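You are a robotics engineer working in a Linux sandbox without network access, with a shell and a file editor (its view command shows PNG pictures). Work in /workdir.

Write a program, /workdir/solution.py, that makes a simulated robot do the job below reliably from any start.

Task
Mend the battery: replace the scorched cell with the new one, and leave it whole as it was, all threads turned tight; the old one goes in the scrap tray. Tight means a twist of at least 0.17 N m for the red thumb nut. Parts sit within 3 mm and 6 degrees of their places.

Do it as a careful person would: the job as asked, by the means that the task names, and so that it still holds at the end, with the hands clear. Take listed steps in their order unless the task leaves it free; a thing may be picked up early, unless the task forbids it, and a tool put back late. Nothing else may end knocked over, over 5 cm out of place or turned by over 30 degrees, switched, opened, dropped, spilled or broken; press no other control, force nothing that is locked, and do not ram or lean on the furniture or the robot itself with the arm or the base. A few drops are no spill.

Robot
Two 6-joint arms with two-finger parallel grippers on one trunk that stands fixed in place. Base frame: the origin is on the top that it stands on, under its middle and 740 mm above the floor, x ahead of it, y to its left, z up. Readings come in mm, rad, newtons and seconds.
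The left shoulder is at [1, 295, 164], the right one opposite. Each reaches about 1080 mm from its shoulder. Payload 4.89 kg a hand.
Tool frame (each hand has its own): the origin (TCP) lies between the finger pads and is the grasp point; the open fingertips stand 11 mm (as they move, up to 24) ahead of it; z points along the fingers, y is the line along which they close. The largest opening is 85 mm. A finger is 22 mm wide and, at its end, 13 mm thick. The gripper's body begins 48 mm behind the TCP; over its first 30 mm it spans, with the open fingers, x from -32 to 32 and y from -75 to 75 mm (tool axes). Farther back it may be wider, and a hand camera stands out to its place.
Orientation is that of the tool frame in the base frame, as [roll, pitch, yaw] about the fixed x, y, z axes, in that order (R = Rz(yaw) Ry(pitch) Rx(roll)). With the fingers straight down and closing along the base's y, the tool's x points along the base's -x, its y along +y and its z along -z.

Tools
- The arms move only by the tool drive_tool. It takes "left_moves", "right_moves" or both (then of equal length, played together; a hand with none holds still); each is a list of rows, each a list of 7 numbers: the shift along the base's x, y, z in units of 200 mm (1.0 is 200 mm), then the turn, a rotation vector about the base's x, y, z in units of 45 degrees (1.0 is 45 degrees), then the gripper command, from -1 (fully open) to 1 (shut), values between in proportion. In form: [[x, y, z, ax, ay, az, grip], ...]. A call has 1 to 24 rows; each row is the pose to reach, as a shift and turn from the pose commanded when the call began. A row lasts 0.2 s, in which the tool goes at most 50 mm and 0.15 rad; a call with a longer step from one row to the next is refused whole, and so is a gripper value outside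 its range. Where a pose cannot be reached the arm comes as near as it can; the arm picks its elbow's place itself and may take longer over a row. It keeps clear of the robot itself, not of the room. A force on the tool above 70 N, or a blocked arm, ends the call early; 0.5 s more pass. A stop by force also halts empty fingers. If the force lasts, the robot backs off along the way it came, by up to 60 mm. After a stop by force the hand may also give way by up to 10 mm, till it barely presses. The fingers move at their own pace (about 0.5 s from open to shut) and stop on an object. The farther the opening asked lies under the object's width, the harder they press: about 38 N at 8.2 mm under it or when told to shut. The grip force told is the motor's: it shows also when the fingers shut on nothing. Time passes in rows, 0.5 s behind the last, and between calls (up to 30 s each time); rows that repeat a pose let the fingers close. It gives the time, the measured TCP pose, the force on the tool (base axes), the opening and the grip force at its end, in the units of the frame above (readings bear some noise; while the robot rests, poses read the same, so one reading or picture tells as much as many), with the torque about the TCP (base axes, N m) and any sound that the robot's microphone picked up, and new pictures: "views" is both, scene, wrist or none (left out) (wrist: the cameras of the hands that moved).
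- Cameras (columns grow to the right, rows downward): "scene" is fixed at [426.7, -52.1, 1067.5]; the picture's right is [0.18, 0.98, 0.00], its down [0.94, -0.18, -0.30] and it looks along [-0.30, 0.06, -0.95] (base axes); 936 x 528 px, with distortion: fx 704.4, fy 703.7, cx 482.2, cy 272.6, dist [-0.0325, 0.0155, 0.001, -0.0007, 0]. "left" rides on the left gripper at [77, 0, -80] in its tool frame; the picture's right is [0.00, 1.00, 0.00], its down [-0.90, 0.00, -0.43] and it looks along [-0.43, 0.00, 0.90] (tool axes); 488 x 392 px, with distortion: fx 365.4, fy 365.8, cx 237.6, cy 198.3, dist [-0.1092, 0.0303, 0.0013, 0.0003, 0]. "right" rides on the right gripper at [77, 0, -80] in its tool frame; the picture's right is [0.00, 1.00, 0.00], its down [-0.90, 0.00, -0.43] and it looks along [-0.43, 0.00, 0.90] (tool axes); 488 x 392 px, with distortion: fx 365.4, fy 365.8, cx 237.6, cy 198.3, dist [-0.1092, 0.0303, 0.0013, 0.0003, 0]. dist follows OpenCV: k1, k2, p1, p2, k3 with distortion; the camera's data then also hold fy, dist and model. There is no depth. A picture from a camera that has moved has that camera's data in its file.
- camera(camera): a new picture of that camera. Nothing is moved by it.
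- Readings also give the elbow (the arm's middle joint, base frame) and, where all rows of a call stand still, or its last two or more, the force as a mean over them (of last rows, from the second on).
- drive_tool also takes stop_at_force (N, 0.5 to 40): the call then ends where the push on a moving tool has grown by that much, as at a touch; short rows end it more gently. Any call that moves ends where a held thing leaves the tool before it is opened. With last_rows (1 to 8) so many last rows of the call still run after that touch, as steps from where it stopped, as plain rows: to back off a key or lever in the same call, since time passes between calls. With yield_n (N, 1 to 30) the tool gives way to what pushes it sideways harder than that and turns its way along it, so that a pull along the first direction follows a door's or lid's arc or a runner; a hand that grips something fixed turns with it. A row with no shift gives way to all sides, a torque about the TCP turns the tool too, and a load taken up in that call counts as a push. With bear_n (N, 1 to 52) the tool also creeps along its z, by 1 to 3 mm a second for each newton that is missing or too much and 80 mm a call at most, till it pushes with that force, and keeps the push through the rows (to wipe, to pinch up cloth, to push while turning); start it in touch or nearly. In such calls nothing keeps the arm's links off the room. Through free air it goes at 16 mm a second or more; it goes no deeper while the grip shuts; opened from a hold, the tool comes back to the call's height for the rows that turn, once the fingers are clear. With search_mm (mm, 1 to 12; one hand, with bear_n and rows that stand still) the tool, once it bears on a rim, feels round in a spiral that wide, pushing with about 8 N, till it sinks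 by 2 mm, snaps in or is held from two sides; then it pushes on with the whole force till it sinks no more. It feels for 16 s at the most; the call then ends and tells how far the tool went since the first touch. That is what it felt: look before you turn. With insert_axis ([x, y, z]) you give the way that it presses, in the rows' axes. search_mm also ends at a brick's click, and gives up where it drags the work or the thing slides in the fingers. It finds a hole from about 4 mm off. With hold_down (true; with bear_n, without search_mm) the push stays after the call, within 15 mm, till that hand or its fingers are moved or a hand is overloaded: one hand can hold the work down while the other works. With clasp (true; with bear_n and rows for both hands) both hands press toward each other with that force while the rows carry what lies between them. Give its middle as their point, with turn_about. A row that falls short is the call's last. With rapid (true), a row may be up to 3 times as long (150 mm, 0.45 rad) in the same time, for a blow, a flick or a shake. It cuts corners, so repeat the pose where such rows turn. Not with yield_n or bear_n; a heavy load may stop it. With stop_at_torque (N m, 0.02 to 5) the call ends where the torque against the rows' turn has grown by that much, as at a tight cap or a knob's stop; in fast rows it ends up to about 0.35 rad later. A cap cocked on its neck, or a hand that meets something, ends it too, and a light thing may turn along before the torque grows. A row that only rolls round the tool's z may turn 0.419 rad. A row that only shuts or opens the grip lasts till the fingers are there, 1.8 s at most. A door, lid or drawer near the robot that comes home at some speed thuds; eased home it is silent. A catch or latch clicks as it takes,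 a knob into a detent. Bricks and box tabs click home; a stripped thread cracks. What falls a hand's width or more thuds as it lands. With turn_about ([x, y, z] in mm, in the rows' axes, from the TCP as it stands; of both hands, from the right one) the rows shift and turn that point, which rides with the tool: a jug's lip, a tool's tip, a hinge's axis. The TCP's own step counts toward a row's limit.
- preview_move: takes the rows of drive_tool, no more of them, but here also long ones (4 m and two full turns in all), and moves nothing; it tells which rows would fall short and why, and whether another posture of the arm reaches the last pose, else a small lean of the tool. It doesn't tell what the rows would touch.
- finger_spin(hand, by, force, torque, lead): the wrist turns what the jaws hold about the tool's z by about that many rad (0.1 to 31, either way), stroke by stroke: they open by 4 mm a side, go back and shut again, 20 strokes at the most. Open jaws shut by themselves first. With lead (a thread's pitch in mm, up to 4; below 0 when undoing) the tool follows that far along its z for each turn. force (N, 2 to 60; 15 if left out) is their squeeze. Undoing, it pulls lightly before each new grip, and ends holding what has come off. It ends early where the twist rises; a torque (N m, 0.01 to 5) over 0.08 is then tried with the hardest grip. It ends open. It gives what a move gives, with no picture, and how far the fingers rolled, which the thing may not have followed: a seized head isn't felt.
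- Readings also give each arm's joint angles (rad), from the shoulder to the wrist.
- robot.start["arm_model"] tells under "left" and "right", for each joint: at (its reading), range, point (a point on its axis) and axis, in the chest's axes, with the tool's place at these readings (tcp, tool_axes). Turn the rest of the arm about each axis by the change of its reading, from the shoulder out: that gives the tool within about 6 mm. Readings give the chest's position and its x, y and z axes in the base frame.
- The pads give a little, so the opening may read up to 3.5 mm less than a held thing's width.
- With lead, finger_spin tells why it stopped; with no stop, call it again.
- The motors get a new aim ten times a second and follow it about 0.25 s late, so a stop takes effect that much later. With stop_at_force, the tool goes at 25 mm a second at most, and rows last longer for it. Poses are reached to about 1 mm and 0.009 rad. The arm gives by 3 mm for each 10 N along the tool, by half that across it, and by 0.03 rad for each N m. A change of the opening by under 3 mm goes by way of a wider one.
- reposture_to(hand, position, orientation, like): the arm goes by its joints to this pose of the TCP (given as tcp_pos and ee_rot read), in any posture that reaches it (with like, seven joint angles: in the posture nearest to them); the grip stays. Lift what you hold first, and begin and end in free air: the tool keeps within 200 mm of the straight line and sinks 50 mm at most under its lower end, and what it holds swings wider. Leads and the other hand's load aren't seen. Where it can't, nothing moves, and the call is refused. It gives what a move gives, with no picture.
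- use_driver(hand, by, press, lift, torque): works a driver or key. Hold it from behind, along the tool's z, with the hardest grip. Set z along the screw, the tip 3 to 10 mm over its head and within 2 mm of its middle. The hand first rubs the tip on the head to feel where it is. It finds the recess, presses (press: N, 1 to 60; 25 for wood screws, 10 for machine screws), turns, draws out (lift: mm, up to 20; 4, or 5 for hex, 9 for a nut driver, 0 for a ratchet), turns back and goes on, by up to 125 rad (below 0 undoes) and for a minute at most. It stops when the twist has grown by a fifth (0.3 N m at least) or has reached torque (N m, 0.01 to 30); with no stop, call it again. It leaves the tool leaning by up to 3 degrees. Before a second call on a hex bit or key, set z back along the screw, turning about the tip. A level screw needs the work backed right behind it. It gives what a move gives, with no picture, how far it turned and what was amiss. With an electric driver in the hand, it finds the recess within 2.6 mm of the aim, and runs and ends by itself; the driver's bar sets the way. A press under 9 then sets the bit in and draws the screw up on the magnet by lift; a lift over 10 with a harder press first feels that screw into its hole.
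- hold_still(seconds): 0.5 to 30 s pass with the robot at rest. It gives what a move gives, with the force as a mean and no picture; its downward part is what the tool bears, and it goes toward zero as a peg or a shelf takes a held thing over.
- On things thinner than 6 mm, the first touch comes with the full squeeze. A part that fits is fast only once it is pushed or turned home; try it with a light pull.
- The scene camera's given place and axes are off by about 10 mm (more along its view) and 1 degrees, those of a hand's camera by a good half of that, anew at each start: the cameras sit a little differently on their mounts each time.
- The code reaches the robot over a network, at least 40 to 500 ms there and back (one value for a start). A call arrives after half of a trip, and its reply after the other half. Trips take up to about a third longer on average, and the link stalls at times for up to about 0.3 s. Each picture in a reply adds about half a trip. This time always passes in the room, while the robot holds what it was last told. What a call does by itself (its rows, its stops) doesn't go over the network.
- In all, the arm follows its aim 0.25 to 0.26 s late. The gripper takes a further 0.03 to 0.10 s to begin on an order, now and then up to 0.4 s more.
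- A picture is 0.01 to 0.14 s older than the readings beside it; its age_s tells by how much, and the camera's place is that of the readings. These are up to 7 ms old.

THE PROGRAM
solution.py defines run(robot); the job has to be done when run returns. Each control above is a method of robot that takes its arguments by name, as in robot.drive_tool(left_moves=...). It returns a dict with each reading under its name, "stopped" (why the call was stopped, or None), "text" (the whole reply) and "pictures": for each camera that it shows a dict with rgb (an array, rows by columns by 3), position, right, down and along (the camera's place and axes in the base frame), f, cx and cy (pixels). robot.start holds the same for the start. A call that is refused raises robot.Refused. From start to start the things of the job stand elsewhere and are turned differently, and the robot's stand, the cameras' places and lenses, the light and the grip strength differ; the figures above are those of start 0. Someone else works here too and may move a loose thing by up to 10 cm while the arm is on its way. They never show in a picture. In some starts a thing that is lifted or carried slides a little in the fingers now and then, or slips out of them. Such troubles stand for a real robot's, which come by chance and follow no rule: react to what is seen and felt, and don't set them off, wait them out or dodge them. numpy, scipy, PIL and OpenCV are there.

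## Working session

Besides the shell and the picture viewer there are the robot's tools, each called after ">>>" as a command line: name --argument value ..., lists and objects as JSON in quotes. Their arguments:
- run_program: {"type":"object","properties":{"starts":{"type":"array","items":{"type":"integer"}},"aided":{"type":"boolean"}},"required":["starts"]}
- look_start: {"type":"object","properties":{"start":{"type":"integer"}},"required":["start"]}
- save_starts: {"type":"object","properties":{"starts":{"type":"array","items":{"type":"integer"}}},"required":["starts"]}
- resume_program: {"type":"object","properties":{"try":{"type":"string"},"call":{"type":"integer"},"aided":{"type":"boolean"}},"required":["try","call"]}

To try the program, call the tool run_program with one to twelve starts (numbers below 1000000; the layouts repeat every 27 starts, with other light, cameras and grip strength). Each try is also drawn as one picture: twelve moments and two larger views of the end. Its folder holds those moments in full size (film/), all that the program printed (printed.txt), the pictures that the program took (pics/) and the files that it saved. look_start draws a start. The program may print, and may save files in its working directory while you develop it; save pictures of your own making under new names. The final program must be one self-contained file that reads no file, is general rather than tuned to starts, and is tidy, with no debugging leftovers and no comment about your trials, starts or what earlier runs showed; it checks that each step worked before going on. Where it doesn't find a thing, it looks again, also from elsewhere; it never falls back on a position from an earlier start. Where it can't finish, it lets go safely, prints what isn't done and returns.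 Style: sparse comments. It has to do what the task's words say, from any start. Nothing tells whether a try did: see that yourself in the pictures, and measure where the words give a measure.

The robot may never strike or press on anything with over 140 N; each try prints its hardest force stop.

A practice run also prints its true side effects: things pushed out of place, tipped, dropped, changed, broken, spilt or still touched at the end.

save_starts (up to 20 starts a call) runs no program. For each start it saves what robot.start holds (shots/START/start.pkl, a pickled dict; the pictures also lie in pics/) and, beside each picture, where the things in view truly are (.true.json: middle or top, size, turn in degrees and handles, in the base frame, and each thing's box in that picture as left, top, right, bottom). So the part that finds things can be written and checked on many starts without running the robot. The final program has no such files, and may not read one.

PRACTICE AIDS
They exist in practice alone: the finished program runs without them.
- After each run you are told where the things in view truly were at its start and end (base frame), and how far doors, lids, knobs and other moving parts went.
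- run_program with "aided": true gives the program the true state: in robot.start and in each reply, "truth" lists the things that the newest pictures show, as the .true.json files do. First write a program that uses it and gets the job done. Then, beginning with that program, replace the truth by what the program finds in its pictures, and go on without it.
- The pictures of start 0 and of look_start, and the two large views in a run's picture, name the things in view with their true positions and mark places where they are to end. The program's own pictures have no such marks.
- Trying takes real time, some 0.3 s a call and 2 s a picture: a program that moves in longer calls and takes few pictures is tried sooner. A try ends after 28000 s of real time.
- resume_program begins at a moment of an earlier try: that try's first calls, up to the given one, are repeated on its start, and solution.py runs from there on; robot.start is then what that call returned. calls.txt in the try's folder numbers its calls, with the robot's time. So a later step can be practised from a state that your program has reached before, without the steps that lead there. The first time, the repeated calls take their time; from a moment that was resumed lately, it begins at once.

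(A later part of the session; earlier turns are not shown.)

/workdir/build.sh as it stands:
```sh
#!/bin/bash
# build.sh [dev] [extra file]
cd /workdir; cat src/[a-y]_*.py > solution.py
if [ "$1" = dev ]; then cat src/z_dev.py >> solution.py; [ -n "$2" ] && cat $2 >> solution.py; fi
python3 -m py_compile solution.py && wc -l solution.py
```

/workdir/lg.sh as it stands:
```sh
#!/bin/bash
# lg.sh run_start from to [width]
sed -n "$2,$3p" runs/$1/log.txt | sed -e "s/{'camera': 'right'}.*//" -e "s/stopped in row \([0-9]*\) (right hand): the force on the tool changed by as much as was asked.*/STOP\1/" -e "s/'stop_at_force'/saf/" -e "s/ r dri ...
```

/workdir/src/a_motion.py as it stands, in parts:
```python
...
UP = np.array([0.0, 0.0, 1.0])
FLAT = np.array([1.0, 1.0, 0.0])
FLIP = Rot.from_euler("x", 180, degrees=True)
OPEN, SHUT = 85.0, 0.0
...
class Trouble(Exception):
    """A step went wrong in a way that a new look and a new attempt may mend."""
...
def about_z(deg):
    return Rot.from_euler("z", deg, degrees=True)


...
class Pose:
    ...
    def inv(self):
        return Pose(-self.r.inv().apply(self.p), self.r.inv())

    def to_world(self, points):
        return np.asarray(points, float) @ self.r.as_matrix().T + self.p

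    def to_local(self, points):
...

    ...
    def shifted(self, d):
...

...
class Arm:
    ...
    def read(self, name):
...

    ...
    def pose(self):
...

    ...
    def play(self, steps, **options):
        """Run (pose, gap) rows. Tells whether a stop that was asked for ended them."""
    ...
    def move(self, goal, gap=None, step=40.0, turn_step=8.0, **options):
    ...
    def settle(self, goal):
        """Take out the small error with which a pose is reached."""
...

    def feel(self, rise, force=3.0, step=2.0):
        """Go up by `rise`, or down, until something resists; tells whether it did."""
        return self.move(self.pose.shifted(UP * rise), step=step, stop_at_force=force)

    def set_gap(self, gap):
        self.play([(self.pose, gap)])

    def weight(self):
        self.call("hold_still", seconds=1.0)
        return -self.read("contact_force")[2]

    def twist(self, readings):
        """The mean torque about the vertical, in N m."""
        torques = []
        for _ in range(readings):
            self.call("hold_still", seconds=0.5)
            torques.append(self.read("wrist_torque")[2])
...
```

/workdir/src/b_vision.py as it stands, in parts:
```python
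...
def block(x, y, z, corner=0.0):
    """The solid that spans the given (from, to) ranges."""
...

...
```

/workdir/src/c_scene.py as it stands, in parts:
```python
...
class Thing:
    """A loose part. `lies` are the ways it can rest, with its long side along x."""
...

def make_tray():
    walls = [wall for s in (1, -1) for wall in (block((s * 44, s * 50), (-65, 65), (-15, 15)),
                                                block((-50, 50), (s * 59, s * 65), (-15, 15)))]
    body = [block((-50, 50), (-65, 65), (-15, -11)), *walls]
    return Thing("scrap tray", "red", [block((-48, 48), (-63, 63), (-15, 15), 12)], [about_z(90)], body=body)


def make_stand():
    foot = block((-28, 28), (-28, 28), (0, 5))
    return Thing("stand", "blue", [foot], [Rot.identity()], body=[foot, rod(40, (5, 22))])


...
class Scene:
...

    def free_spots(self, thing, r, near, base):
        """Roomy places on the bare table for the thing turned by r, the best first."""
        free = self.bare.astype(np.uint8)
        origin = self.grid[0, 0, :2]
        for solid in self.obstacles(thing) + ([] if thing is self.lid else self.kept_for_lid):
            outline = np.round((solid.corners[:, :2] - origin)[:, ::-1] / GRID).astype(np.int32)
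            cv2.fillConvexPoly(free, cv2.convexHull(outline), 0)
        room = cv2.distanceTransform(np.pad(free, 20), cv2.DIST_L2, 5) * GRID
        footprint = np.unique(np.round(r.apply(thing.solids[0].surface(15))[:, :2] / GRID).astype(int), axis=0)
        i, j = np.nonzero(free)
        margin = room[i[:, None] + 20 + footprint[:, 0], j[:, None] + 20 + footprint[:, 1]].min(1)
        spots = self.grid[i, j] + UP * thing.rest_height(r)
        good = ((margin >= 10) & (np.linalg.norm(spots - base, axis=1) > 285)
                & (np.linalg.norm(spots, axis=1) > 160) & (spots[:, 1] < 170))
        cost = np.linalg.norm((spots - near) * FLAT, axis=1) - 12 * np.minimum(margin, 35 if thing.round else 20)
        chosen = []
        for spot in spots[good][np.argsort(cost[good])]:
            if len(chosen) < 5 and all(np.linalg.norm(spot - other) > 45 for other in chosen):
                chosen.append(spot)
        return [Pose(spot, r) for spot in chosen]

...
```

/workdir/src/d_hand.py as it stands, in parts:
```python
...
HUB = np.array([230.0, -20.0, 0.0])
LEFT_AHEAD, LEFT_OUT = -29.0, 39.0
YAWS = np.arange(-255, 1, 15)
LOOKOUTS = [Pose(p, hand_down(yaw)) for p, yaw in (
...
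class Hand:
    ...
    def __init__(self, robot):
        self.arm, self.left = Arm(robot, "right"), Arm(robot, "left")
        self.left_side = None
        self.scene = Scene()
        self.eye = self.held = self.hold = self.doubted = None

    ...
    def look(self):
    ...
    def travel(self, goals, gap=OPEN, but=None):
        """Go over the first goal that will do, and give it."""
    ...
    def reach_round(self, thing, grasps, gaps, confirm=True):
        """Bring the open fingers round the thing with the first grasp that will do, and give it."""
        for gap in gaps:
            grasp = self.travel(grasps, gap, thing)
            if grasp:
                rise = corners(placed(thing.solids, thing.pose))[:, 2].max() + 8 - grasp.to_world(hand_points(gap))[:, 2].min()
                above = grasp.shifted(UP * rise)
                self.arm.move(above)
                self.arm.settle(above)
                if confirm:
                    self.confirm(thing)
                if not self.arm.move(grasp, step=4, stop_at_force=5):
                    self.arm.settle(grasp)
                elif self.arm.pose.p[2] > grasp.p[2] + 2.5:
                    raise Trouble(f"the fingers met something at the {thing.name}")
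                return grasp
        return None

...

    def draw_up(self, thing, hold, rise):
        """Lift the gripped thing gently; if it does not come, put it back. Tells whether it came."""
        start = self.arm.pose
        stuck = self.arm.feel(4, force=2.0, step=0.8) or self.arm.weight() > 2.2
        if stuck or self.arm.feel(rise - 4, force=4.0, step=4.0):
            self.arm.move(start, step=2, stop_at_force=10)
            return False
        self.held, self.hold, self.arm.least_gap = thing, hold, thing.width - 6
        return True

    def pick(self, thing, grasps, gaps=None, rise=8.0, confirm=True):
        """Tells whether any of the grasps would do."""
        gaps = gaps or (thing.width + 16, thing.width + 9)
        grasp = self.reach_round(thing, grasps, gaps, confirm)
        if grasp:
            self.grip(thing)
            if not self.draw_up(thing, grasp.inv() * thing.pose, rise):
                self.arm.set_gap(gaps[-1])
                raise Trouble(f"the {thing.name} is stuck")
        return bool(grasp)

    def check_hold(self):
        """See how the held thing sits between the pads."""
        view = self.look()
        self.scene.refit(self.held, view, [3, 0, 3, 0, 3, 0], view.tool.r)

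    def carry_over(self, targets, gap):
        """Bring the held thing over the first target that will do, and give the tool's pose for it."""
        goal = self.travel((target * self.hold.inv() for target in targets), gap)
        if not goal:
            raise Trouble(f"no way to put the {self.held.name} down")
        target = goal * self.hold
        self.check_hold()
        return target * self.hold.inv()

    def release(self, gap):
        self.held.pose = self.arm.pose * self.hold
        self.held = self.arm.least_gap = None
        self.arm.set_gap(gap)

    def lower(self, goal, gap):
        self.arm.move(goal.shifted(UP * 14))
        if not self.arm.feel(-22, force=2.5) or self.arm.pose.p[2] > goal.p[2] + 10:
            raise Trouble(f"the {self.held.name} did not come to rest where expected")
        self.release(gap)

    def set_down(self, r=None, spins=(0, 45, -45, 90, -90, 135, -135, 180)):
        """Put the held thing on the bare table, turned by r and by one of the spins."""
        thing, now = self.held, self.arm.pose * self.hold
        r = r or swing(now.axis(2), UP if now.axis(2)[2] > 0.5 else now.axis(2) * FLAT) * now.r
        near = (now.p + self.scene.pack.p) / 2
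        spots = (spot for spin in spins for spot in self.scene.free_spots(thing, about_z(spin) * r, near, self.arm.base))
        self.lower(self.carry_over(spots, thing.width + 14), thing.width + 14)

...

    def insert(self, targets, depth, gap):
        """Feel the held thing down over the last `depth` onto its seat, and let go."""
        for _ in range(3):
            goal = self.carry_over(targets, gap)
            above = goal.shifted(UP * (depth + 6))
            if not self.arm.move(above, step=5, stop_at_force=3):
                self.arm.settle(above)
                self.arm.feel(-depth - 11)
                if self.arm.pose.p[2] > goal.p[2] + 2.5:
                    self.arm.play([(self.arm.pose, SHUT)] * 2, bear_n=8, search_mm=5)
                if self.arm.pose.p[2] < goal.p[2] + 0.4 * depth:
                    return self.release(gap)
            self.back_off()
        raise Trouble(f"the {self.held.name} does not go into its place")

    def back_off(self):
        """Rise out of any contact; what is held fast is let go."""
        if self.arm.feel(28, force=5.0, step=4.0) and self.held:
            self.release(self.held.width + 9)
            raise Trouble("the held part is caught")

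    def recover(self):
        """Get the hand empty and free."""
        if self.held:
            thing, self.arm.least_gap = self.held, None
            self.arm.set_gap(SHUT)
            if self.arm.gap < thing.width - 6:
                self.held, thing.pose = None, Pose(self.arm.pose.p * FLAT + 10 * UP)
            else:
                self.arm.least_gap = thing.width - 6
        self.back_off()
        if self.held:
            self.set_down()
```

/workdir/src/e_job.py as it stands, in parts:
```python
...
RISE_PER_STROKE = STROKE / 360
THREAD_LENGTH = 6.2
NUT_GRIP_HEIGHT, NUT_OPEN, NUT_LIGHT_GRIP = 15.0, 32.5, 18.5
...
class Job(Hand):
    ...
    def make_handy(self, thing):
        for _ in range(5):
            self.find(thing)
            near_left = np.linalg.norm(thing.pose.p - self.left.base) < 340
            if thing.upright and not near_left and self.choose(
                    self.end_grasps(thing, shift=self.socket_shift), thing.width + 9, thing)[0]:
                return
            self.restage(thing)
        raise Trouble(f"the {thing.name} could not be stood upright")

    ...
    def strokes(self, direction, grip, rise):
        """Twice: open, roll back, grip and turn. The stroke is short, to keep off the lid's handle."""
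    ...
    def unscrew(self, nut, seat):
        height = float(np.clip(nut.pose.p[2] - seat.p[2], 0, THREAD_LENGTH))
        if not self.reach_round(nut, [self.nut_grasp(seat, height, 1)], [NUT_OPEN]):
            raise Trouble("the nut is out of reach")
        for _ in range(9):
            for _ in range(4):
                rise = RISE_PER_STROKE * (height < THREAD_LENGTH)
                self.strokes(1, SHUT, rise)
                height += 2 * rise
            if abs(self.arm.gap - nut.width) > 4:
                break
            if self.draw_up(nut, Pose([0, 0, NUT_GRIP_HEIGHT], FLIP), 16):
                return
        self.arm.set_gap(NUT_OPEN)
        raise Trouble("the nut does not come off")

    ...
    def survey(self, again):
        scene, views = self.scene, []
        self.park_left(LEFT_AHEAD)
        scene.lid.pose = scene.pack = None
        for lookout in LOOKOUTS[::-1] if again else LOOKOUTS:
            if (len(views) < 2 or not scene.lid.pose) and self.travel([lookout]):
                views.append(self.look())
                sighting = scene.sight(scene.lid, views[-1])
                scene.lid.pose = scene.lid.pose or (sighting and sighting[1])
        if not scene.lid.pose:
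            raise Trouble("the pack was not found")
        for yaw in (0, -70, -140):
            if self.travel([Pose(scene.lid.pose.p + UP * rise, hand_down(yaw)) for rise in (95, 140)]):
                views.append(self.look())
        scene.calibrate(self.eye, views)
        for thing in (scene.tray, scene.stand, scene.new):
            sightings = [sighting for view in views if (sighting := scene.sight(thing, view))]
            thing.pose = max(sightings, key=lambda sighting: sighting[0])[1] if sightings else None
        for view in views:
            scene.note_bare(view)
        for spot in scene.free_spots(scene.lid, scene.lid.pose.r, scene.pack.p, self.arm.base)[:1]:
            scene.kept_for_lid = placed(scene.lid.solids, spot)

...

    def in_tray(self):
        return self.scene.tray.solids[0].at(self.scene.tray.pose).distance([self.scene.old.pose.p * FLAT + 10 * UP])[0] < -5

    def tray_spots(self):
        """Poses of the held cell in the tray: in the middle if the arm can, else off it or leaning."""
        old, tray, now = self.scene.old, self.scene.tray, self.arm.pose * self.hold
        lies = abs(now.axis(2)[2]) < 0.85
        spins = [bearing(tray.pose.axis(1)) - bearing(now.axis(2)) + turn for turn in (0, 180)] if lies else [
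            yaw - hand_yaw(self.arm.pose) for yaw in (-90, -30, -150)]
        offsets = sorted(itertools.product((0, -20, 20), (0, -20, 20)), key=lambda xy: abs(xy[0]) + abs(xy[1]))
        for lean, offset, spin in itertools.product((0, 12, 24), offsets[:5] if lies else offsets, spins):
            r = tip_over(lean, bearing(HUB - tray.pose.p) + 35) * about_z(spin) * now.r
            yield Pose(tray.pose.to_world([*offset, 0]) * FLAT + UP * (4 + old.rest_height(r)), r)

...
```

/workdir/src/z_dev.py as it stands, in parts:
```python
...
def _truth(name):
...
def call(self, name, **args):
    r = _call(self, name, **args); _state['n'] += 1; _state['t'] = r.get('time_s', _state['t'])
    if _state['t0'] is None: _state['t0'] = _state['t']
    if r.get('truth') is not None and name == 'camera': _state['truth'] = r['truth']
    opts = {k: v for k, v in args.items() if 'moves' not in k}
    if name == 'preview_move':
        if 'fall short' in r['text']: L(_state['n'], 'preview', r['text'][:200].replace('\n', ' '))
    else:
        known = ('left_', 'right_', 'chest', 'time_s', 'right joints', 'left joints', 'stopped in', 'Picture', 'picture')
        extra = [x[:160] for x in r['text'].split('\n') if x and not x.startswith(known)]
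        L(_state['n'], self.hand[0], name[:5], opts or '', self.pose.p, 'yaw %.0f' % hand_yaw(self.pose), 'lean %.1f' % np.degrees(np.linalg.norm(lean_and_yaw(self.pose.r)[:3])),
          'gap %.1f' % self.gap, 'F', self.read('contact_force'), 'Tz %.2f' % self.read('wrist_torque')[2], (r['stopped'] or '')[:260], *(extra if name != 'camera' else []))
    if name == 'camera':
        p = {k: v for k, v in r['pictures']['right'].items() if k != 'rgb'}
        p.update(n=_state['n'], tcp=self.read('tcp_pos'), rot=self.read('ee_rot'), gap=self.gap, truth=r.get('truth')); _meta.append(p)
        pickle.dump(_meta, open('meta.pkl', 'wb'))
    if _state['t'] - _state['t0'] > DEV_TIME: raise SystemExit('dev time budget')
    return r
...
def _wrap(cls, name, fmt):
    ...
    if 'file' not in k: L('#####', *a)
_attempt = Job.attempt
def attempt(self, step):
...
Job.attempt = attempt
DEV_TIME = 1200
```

```bash
cd /workdir && cat > ed.py <<'E'
def rep(f,a,b,n=1):
    f='/workdir/src/'+f; s=open(f).read()
    assert s.count(a)>=1,('missing',a[:60]); assert n!=1 or s.count(a)==1,('many',a[:60])
    open(f,'w').write(s.replace(a,b))
def between(f,a,b,new):
    """replace from start of a up to (not including) b"""
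    f='/workdir/src/'+f; s=open(f).read(); i=s.index(a); j=s.index(b,i+1)
    open(f,'w').write(s[:i]+new+s[j:])
E
python3 - <<'E'
from ed import *
between('c_scene.py','def make_tray','def make_stand','''def make_tray():
    dish = [block((-50, 50), (-65, 65), (11, 15), 12), block((-42, 42), (-57, 57), (-15, 11), 12)]
    walls = [wall for s in (1, -1) for wall in (block((s * 42, s * 50), (-65, 65), (-15, 15)),
                                                block((-50, 50), (s * 57, s * 65), (-15, 15)))]
    return Thing("scrap tray", "red", dish, [about_z(90)], body=[block((-50, 50), (-65, 65), (-15, -11)), *walls])


''')
rep('c_scene.py','def free_spots(self, thing, r, near, base):','def free_spots(self, thing, r, near, bases):')
rep('c_scene.py','''        good = ((margin >= 10) & (np.linalg.norm(spots - base, axis=1) > 285)
                & (np.linalg.norm(spots, axis=1) > 160) & (spots[:, 1] < 170))
''','''        good = (margin >= 10) & (np.linalg.norm(spots * FLAT, axis=1) > 160) & (spots[:, 1] < 170)
        for base, distance in bases:
            good &= np.linalg.norm((spots - base) * FLAT, axis=1) > distance
''')
between('a_motion.py','    def feel(self','    def set_gap','''    def feel(self, rise, force=3.0, step=2.0):
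        """Go up by `rise`, or down, until something resists; tells whether it did."""
        return self.feel_to(self.pose.shifted(UP * rise), force, step)

    def feel_to(self, goal, force=3.0, step=2.0):
        """A stop counts only if a second push ends at the same place."""
        last = None
        for _ in range(6):
            if not self.move(goal, step=step, stop_at_force=force):
                return False
            if last is not None and np.linalg.norm(self.pose.p - last) < 1.5:
                break
            last = self.pose.p
        return True

''')
rep('d_hand.py','LEFT_AHEAD, LEFT_OUT = -29.0, 39.0\n','LEFT_AHEAD, LEFT_OUT, LEFT_ROOM = -29.0, 39.0, 335.0\nMAX_SLIDE = 20.0\n')
rep('d_hand.py','''        self.left_side = None
''','''        self.left_side = None
        self.keep_off = [(self.arm.base, 285), (self.left.base, LEFT_ROOM + 12)]
''')
rep('d_hand.py','if not self.arm.move(grasp, step=4, stop_at_force=5):','if not self.arm.feel_to(grasp, 4.5, 4.0):')
between('d_hand.py','    def draw_up','    def pick(','''    def draw_up(self, thing, hold, rise):
        """Lift the gripped thing gently; if it does not come, put it back. Tells whether it came."""
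        start = self.arm.pose
        stuck = self.arm.feel(3.5, force=8.0, step=1.2) or self.arm.weight() > 2.2
        if stuck or self.arm.feel(rise - 3.5, force=4.5, step=4.0):
            self.arm.move(start, step=2, stop_at_force=12)
            return False
        self.held, self.hold, self.arm.least_gap = thing, hold, thing.width - 6
        return True

''')
between('d_hand.py','    def check_hold','    def release','''    def carry_over(self, targets, gap):
        """Bring the held thing over the first target that will do, and give the tool's pose for it."""
        goal = self.travel((target * self.hold.inv() for target in targets), gap)
        if not goal:
            raise Trouble(f"no way to put the {self.held.name} down")
        return goal

''')
between('d_hand.py','    def lower','    def set_down','''    def lower(self, goal, gap):
        self.arm.move(goal.shifted(UP * (MAX_SLIDE + 4)))
        if not self.arm.feel_to(goal.shifted(-8 * UP), step=3.0):
            raise Trouble(f"the {self.held.name} did not come to rest")
        self.release(gap)

''')
rep('d_hand.py','near, self.arm.base))','near, self.keep_off))')
between('d_hand.py','    def insert','    def recover','''    def insert(self, targets, depth, gap):
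        """Feel the held thing down past the rim, `depth` over its seat, and let go."""
        for _ in range(3):
            goal = self.carry_over(targets, gap)
            rim = goal.shifted(UP * depth)
            self.arm.move(rim.shifted(UP * (MAX_SLIDE + 4)))
            if not self.arm.feel_to(rim.shifted(UP * 6), step=4.0):
                self.arm.settle(rim.shifted(UP * 6))
                self.arm.feel_to(goal.shifted(-5 * UP))
            if self.arm.pose.p[2] > goal.p[2] + 2.5:
                self.arm.play([(self.arm.pose, SHUT)] * 2, bear_n=8, search_mm=5)
            if self.arm.pose.p[2] < rim.p[2] - 3:
                return self.release(gap)
            self.back_off()
        raise Trouble(f"the {self.held.name} does not go into its place")

    def back_off(self):
        """Rise out of any contact; what is held fast is let go."""
        if self.arm.pose.p[2] < 165 and self.arm.feel(28, force=5.0, step=4.0) and self.held:
            self.release(self.held.width + 9)
            raise Trouble("the held part is caught")

''')
rep('e_job.py','near_left = np.linalg.norm(thing.pose.p - self.left.base) < 340','near_left = np.linalg.norm(thing.pose.p - self.left.base) < LEFT_ROOM')
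rep('e_job.py','scene.pack.p, self.arm.base)[:1]','scene.pack.p, self.keep_off)[:1]')
between('e_job.py','        for _ in range(9):\n            for _ in range(4):','        self.arm.set_gap(NUT_OPEN)\n        raise Trouble("the nut does not come off")','''        for _ in range(6):
            for _ in range(max(2, round((THREAD_LENGTH - height) / RISE_PER_STROKE / 2) + 1)):
                rise = RISE_PER_STROKE * (height < THREAD_LENGTH)
                self.strokes(1, SHUT, rise)
                height += 2 * rise
            if abs(self.arm.gap - nut.width) > 4:
                break
            if self.draw_up(nut, Pose([0, 0, NUT_GRIP_HEIGHT], FLIP), 16):
                return
''')
between('e_job.py','    def in_tray','    def tray_spots','''    def in_tray(self):
        return np.all(np.abs(self.scene.tray.pose.to_local(self.scene.old.pose.p)) < (42, 57, 30))

''')
rep('z_dev.py',"_meta.append(p)\n","_meta.append(p)\n        if _job and _job[0].eye: p['mount'] = (_job[0].eye.mount.p, _job[0].eye.mount.r.as_rotvec()); p['poses'] = [t.pose and (t.pose.p, t.pose.r.as_rotvec()) for t in _job[0].scene.things]; p['pack'] = _job[0].scene.pack and (_job[0].scene.pack.p, _job[0].scene.pack.r.as_rotvec())\n")
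between('z_dev.py','_attempt = Job.attempt','DEV_TIME = 1200','''_job = []
_init = Job.__init__
def init(self, robot):
    _init(self, robot); _job.append(self)
Job.__init__ = init
def _slide(s, r, *a):
    if s.arm.robot.start.get('truth') is None: return ''
    s.look(); off = {'nut': -3, 'lid': 10}.get(s.held.name, 0); want = s.held.pose.to_world([0, 0, off])
    t = min(_truth(s.held.name), key=lambda t: np.linalg.norm(np.array(t[0]) - want), default=None)
    return s.held.name, 'SLIDE', t and str(np.array(t[0]) - want), t and t[1:]
_wrap(Hand, 'carry_over', _slide)
''')
rep('z_dev.py','DEV_TIME = 1200','DEV_TIME = 1400')
E
./build.sh dev
```

```text
1405 solution.py
```

>>> run_program --starts '[1,0,7,6,4,19]' --aided true

```text
start 1: the program ran to its end; ended at 1056 s after 712 calls; force stops 0; side effects: none; picture: runs/015_start1/film.png
truly, at the start (base frame, mm): green cell middle [154.0, -128.0, 45.0], turned 90.0 degrees; green cell middle [154.0, -104.0, 45.0], turned 90.0 degrees; green cell middle [154.0, -80.0, 45.0], turned 90.0 degrees; green cell middle [154.0, -56.0, 45.0], turned 90.0 degrees; new cell middle [247.0, -60.0, 33.0], turned -158.0 degrees; orange pack lid middle [130.0, -80.0, 91.0], turned 90.0 degrees; red thumb nut middle [130.0, -120.0, 92.0], turned 90.0 degrees; red thumb nut middle [130.0, -40.0, 92.0], turned 90.0 degrees; scorched cell middle [154.0, -32.0, 45.0], turned 90.0 degrees; scrap tray top [79.0, 183.0, 4.0], turned 108.0 degrees
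truly, at the end (base frame, mm): green cell middle [153.0, -129.0, 45.0], turned 89.0 degrees; green cell middle [154.0, -105.0, 45.0], turned 89.0 degrees; green cell middle [154.0, -81.0, 45.0], turned 89.0 degrees; green cell middle [154.0, -57.0, 45.0], turned 90.0 degrees; new cell middle [155.0, -32.0, 45.0], turned -140.0 degrees; orange pack lid middle [130.0, -80.0, 91.0], turned 89.0 degrees; red thumb nut middle [130.0, -120.0, 92.0], turned -34.0 degrees; red thumb nut middle [138.0, 80.0, 8.0], turned 11.0 degrees; scorched cell middle [79.0, 184.0, 37.0], turned 131.0 degrees; scrap tray top [79.0, 183.0, 4.0], turned 108.0 degrees; cell holder middle [130.0, -80.0, 54.0], turned 89.0 degrees; scrap tray middle [79.0, 183.0, 15.0], turned 108.0 degrees
Done: find the pack.
Done: get the new cell ready.
Done: take the first nut off.
Done: take the second nut off.
Done: take the lid off.
Done: find the scorched cell.
Done: put the scorched cell in the scrap tray.
Done: put the new cell in.
Done: put the lid on.
Trouble: the nut is not where it was.
Trouble: the nut does not become tight.
Trouble: the nut does not become tight.
Trouble: the nut does not become tight.
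Trouble: the nut does not become tight.
Trouble: the nut does not become tight.
Stopped, as the step failed again and again. Not done: screw the first nut tight; screw the second nut tight; check the first nut again; withdraw the hand.

start 0: the program ran to its end; ended at 1150 s after 771 calls; force stops 0; side effects: none; picture: runs/015_start0/film.png
truly, at the start (base frame, mm): green cell middle [154.0, -128.0, 45.0], turned 90.0 degrees; green cell middle [154.0, -104.0, 45.0], turned 90.0 degrees; green cell middle [154.0, -80.0, 45.0], turned 90.0 degrees; green cell middle [154.0, -56.0, 45.0], turned 90.0 degrees; new cell middle [157.0, -239.0, 33.0], turned -81.0 degrees; orange pack lid middle [130.0, -80.0, 91.0], turned 90.0 degrees; red thumb nut middle [130.0, -120.0, 92.0], turned 90.0 degrees; red thumb nut middle [130.0, -40.0, 92.0], turned 90.0 degrees; scorched cell middle [154.0, -32.0, 45.0], turned 90.0 degrees; scrap tray top [28.0, 147.0, 4.0], turned -79.0 degrees
truly, at the end (base frame, mm): green cell middle [153.0, -128.0, 45.0], turned 91.0 degrees; green cell middle [153.0, -104.0, 45.0], turned 90.0 degrees; green cell middle [153.0, -80.0, 45.0], turned 90.0 degrees; green cell middle [153.0, -56.0, 45.0], turned 89.0 degrees; new cell middle [153.0, -32.0, 45.0], turned -100.0 degrees; orange pack lid middle [129.0, -80.0, 91.0], turned 90.0 degrees; red thumb nut middle [129.0, -120.0, 92.0], turned 13.0 degrees; red thumb nut middle [265.0, 30.0, 8.0], turned 11.0 degrees; scorched cell middle [25.0, 167.0, 37.0], turned 130.0 degrees; scrap tray top [28.0, 147.0, 4.0], turned -79.0 degrees; cell holder middle [129.0, -80.0, 54.0], turned 90.0 degrees; scrap tray middle [28.0, 147.0, 15.0], turned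 -79.0 degrees
Done: find the pack.
Done: get the new cell ready.
Done: take the first nut off.
Done: take the second nut off.
Done: take the lid off.
Done: find the scorched cell.
Done: put the scorched cell in the scrap tray.
Done: put the new cell in.
Done: put the lid on.
Trouble: the nut does not become tight.
Trouble: the nut does not become tight.
Trouble: the nut does not become tight.
Trouble: the nut does not become tight.
Trouble: the nut does not become tight.
Trouble: the nut does not become tight.
Stopped, as the step failed again and again. Not done: screw the first nut tight; screw the second nut tight; check the first nut again; withdraw the hand.

start 7: the program ran to its end; ended at 476 s after 287 calls; force stops 0; side effects: bp cell4 on the floor; picture: runs/015_start7/film.png
truly, at the start (base frame, mm): green cell middle [154.0, -128.0, 45.0], turned 90.0 degrees; green cell middle [154.0, -104.0, 45.0], turned 90.0 degrees; green cell middle [154.0, -80.0, 45.0], turned 90.0 degrees; green cell middle [154.0, -56.0, 45.0], turned 90.0 degrees; new cell middle [238.0, -108.0, 9.0], turned 86.0 degrees; green cell middle [106.0, -56.0, 45.0], turned 90.0 degrees; green cell middle [106.0, -32.0, 45.0], turned 90.0 degrees; orange pack lid middle [130.0, -80.0, 91.0], turned 90.0 degrees; red thumb nut middle [130.0, -120.0, 92.0], turned 90.0 degrees; red thumb nut middle [130.0, -40.0, 92.0], turned 90.0 degrees; scorched cell middle [154.0, -32.0, 45.0], turned 90.0 degrees; scrap tray top [106.0, 175.0, 4.0], turned 118.0 degrees
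truly, at the end (base frame, mm): green cell middle [154.0, -128.0, 45.0], turned 90.0 degrees; green cell middle [154.0, -104.0, 45.0], turned 90.0 degrees; green cell middle [154.0, -80.0, 45.0], turned 90.0 degrees; green cell middle [154.0, -56.0, 45.0], turned 90.0 degrees; new cell middle [587.0, 332.0, -731.0], turned 128.0 degrees; green cell middle [106.0, -56.0, 45.0], turned 90.0 degrees; green cell middle [106.0, -32.0, 45.0], turned 90.0 degrees; orange pack lid middle [130.0, -80.0, 91.0], turned 90.0 degrees; red thumb nut middle [130.0, -120.0, 92.0], turned 90.0 degrees; red thumb nut middle [130.0, -40.0, 92.0], turned 90.0 degrees; scorched cell middle [154.0, -32.0, 45.0], turned 90.0 degrees; scrap tray top [106.0, 175.0, 4.0], turned 118.0 degrees; cell holder middle [130.0, -80.0, 54.0], turned 90.0 degrees; scrap tray middle [106.0, 175.0, 15.0], turned 118.0 degrees
Done: find the pack.
Trouble: the fingers have lost their hold.
Trouble: stopped in row 1 (right hand): the held thing left the tool; the commanded pose is now the measured one.
Trouble: the new cell was not found.
Trouble: the new cell was not found.
Trouble: the new cell was not found.
Trouble: the new cell was not found.
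Stopped, as the step failed again and again. Not done: get the new cell ready; take the first nut off; take the second nut off; take the lid off; find the scorched cell; put the scorched cell in the scrap tray; put the new cell in; put the lid on; screw the first nut tight; screw the second nut tight; check the first nut again; withdraw the hand.

start 6: the program ran to its end; ended at 1205 s after 793 calls; force stops 0; side effects: none; picture: runs/015_start6/film.png
truly, at the start (base frame, mm): green cell middle [154.0, -28.0, 45.0], turned 90.0 degrees; green cell middle [154.0, -4.0, 45.0], turned 90.0 degrees; green cell middle [154.0, 20.0, 45.0], turned 90.0 degrees; green cell middle [154.0, 44.0, 45.0], turned 90.0 degrees; new cell middle [173.0, 284.0, 33.0], turned 153.0 degrees; orange pack lid middle [130.0, 20.0, 91.0], turned 90.0 degrees; red thumb nut middle [130.0, -20.0, 92.0], turned 90.0 degrees; red thumb nut middle [130.0, 60.0, 92.0], turned 90.0 degrees; scorched cell middle [154.0, 68.0, 45.0], turned 90.0 degrees; scrap tray top [11.0, 225.0, 4.0], turned 104.0 degrees; green sample tube middle [245.0, 563.0, 42.0], turned 90.0 degrees; purple sample tube middle [245.0, 619.0, 42.0], turned 90.0 degrees; red sample tube middle [245.0, 675.0, 42.0], turned 90.0 degrees
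truly, at the end (base frame, mm): green cell middle [153.0, -28.0, 45.0], turned 92.0 degrees; green cell middle [153.0, -4.0, 45.0], turned 91.0 degrees; green cell middle [153.0, 20.0, 45.0], turned 90.0 degrees; green cell middle [153.0, 44.0, 45.0], turned 91.0 degrees; new cell middle [154.0, 68.0, 45.0], turned 113.0 degrees; green cell middle [105.0, -28.0, 45.0], turned 90.0 degrees; orange pack lid middle [129.0, 21.0, 91.0], turned 89.0 degrees; red thumb nut middle [129.0, -20.0, 92.0], turned 12.0 degrees; red thumb nut middle [185.0, -125.0, 8.0], turned 10.0 degrees; scorched cell middle [11.0, 225.0, 37.0], turned 130.0 degrees; scrap tray top [11.0, 225.0, 4.0], turned 104.0 degrees; cell holder middle [129.0, 20.0, 54.0], turned 90.0 degrees
Done: find the pack.
Done: get the new cell ready.
Done: take the first nut off.
Done: take the second nut off.
Done: take the lid off.
Done: find the scorched cell.
Done: put the scorched cell in the scrap tray.
Done: put the new cell in.
Done: put the lid on.
Trouble: the nut does not become tight.
Trouble: the nut does not become tight.
Trouble: the nut does not become tight.
Trouble: the nut does not become tight.
Trouble: the nut does not become tight.
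Trouble: the nut does not become tight.
Stopped, as the step failed again and again. Not done: screw the first nut tight; screw the second nut tight; check the first nut again; withdraw the hand.

start 4: the program ran to its end; ended at 1220 s after 882 calls; force stops 0; side effects: none; picture: runs/015_start4/film.png
truly, at the start (base frame, mm): green cell middle [104.0, -178.0, 45.0], turned 90.0 degrees; green cell middle [104.0, -154.0, 45.0], turned 90.0 degrees; green cell middle [104.0, -130.0, 45.0], turned 90.0 degrees; green cell middle [104.0, -106.0, 45.0], turned 90.0 degrees; new cell middle [153.0, -193.0, 39.0], turned 57.0 degrees; orange pack lid middle [80.0, -130.0, 91.0], turned 90.0 degrees; red thumb nut middle [80.0, -170.0, 92.0], turned 90.0 degrees; red thumb nut middle [80.0, -90.0, 92.0], turned 90.0 degrees; scorched cell middle [104.0, -82.0, 45.0], turned 90.0 degrees; scrap tray top [14.0, 138.0, 4.0], turned 92.0 degrees
truly, at the end (base frame, mm): green cell middle [103.0, -178.0, 45.0], turned 92.0 degrees; green cell middle [103.0, -154.0, 45.0], turned 91.0 degrees; green cell middle [103.0, -130.0, 45.0], turned 91.0 degrees; green cell middle [103.0, -106.0, 45.0], turned 90.0 degrees; new cell middle [103.0, -81.0, 45.0], turned 16.0 degrees; orange pack lid middle [79.0, -129.0, 91.0], turned 90.0 degrees; red thumb nut middle [79.0, -170.0, 92.0], turned 16.0 degrees; red thumb nut middle [225.0, 115.0, 8.0], turned 22.0 degrees; scorched cell middle [34.0, 158.0, 37.0], turned 84.0 degrees; scrap tray top [14.0, 138.0, 4.0], turned 92.0 degrees; cell holder middle [79.0, -130.0, 54.0], turned 90.0 degrees; scrap tray middle [14.0, 138.0, 15.0], turned 92.0 degrees
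Done: find the pack.
Done: get the new cell ready.
Done: take the first nut off.
Done: take the second nut off.
Done: take the lid off.
Done: find the scorched cell.
Trouble: a pose was not reached.
Trouble: the scorched cell is not where it was.
Done: put the scorched cell in the scrap tray.
Done: put the new cell in.
Done: put the lid on.
Trouble: the nut does not become tight.
Trouble: the nut does not become tight.
Trouble: the nut does not become tight.
Trouble: the nut does not become tight.
Trouble: the nut does not become tight.
Trouble: the nut does not become tight.
Stopped, as the step failed again and again. Not done: screw the first nut tight; screw the second nut tight; check the first nut again; withdraw the hand.

start 19: the program ran to its end; ended at 1133 s after 770 calls; force stops 0; side effects: none; picture: runs/015_start19/film.png
truly, at the start (base frame, mm): green cell middle [154.0, -128.0, 45.0], turned 90.0 degrees; green cell middle [154.0, -104.0, 45.0], turned 90.0 degrees; green cell middle [154.0, -80.0, 45.0], turned 90.0 degrees; green cell middle [154.0, -56.0, 45.0], turned 90.0 degrees; new cell middle [87.0, -264.0, 33.0], turned 153.0 degrees; green cell middle [106.0, -32.0, 45.0], turned 90.0 degrees; orange pack lid middle [130.0, -80.0, 91.0], turned 90.0 degrees; red thumb nut middle [130.0, -120.0, 92.0], turned 90.0 degrees; red thumb nut middle [130.0, -40.0, 92.0], turned 90.0 degrees; scorched cell middle [154.0, -32.0, 45.0], turned 90.0 degrees; scrap tray top [83.0, 121.0, 4.0], turned 86.0 degrees
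truly, at the end (base frame, mm): green cell middle [153.0, -129.0, 45.0], turned 90.0 degrees; green cell middle [153.0, -105.0, 45.0], turned 92.0 degrees; green cell middle [154.0, -81.0, 45.0], turned 89.0 degrees; green cell middle [154.0, -56.0, 45.0], turned 89.0 degrees; new cell middle [154.0, -32.0, 45.0], turned 172.0 degrees; green cell middle [106.0, -31.0, 45.0], turned 90.0 degrees; orange pack lid middle [129.0, -80.0, 91.0], turned 90.0 degrees; red thumb nut middle [129.0, -120.0, 92.0], turned -5.0 degrees; red thumb nut middle [280.0, 80.0, 8.0], turned 8.0 degrees; scorched cell middle [84.0, 122.0, 37.0], turned 123.0 degrees; scrap tray top [83.0, 121.0, 4.0], turned 86.0 degrees; cell holder middle [130.0, -80.0, 54.0], turned 89.0 degrees; scrap tray middle [83.0, 121.0, 15.0], turned 86.0 degrees
Done: find the pack.
Done: get the new cell ready.
Done: take the first nut off.
Done: take the second nut off.
Done: take the lid off.
Done: find the scorched cell.
Done: put the scorched cell in the scrap tray.
Done: put the new cell in.
Done: put the lid on.
Trouble: the nut does not become tight.
Trouble: the nut does not become tight.
Trouble: the nut does not become tight.
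Trouble: the nut does not become tight.
Trouble: the nut does not become tight.
Trouble: the nut does not become tight.
Stopped, as the step failed again and again. Not done: screw the first nut tight; screw the second nut tight; check the first nut again; withdraw the hand.
```

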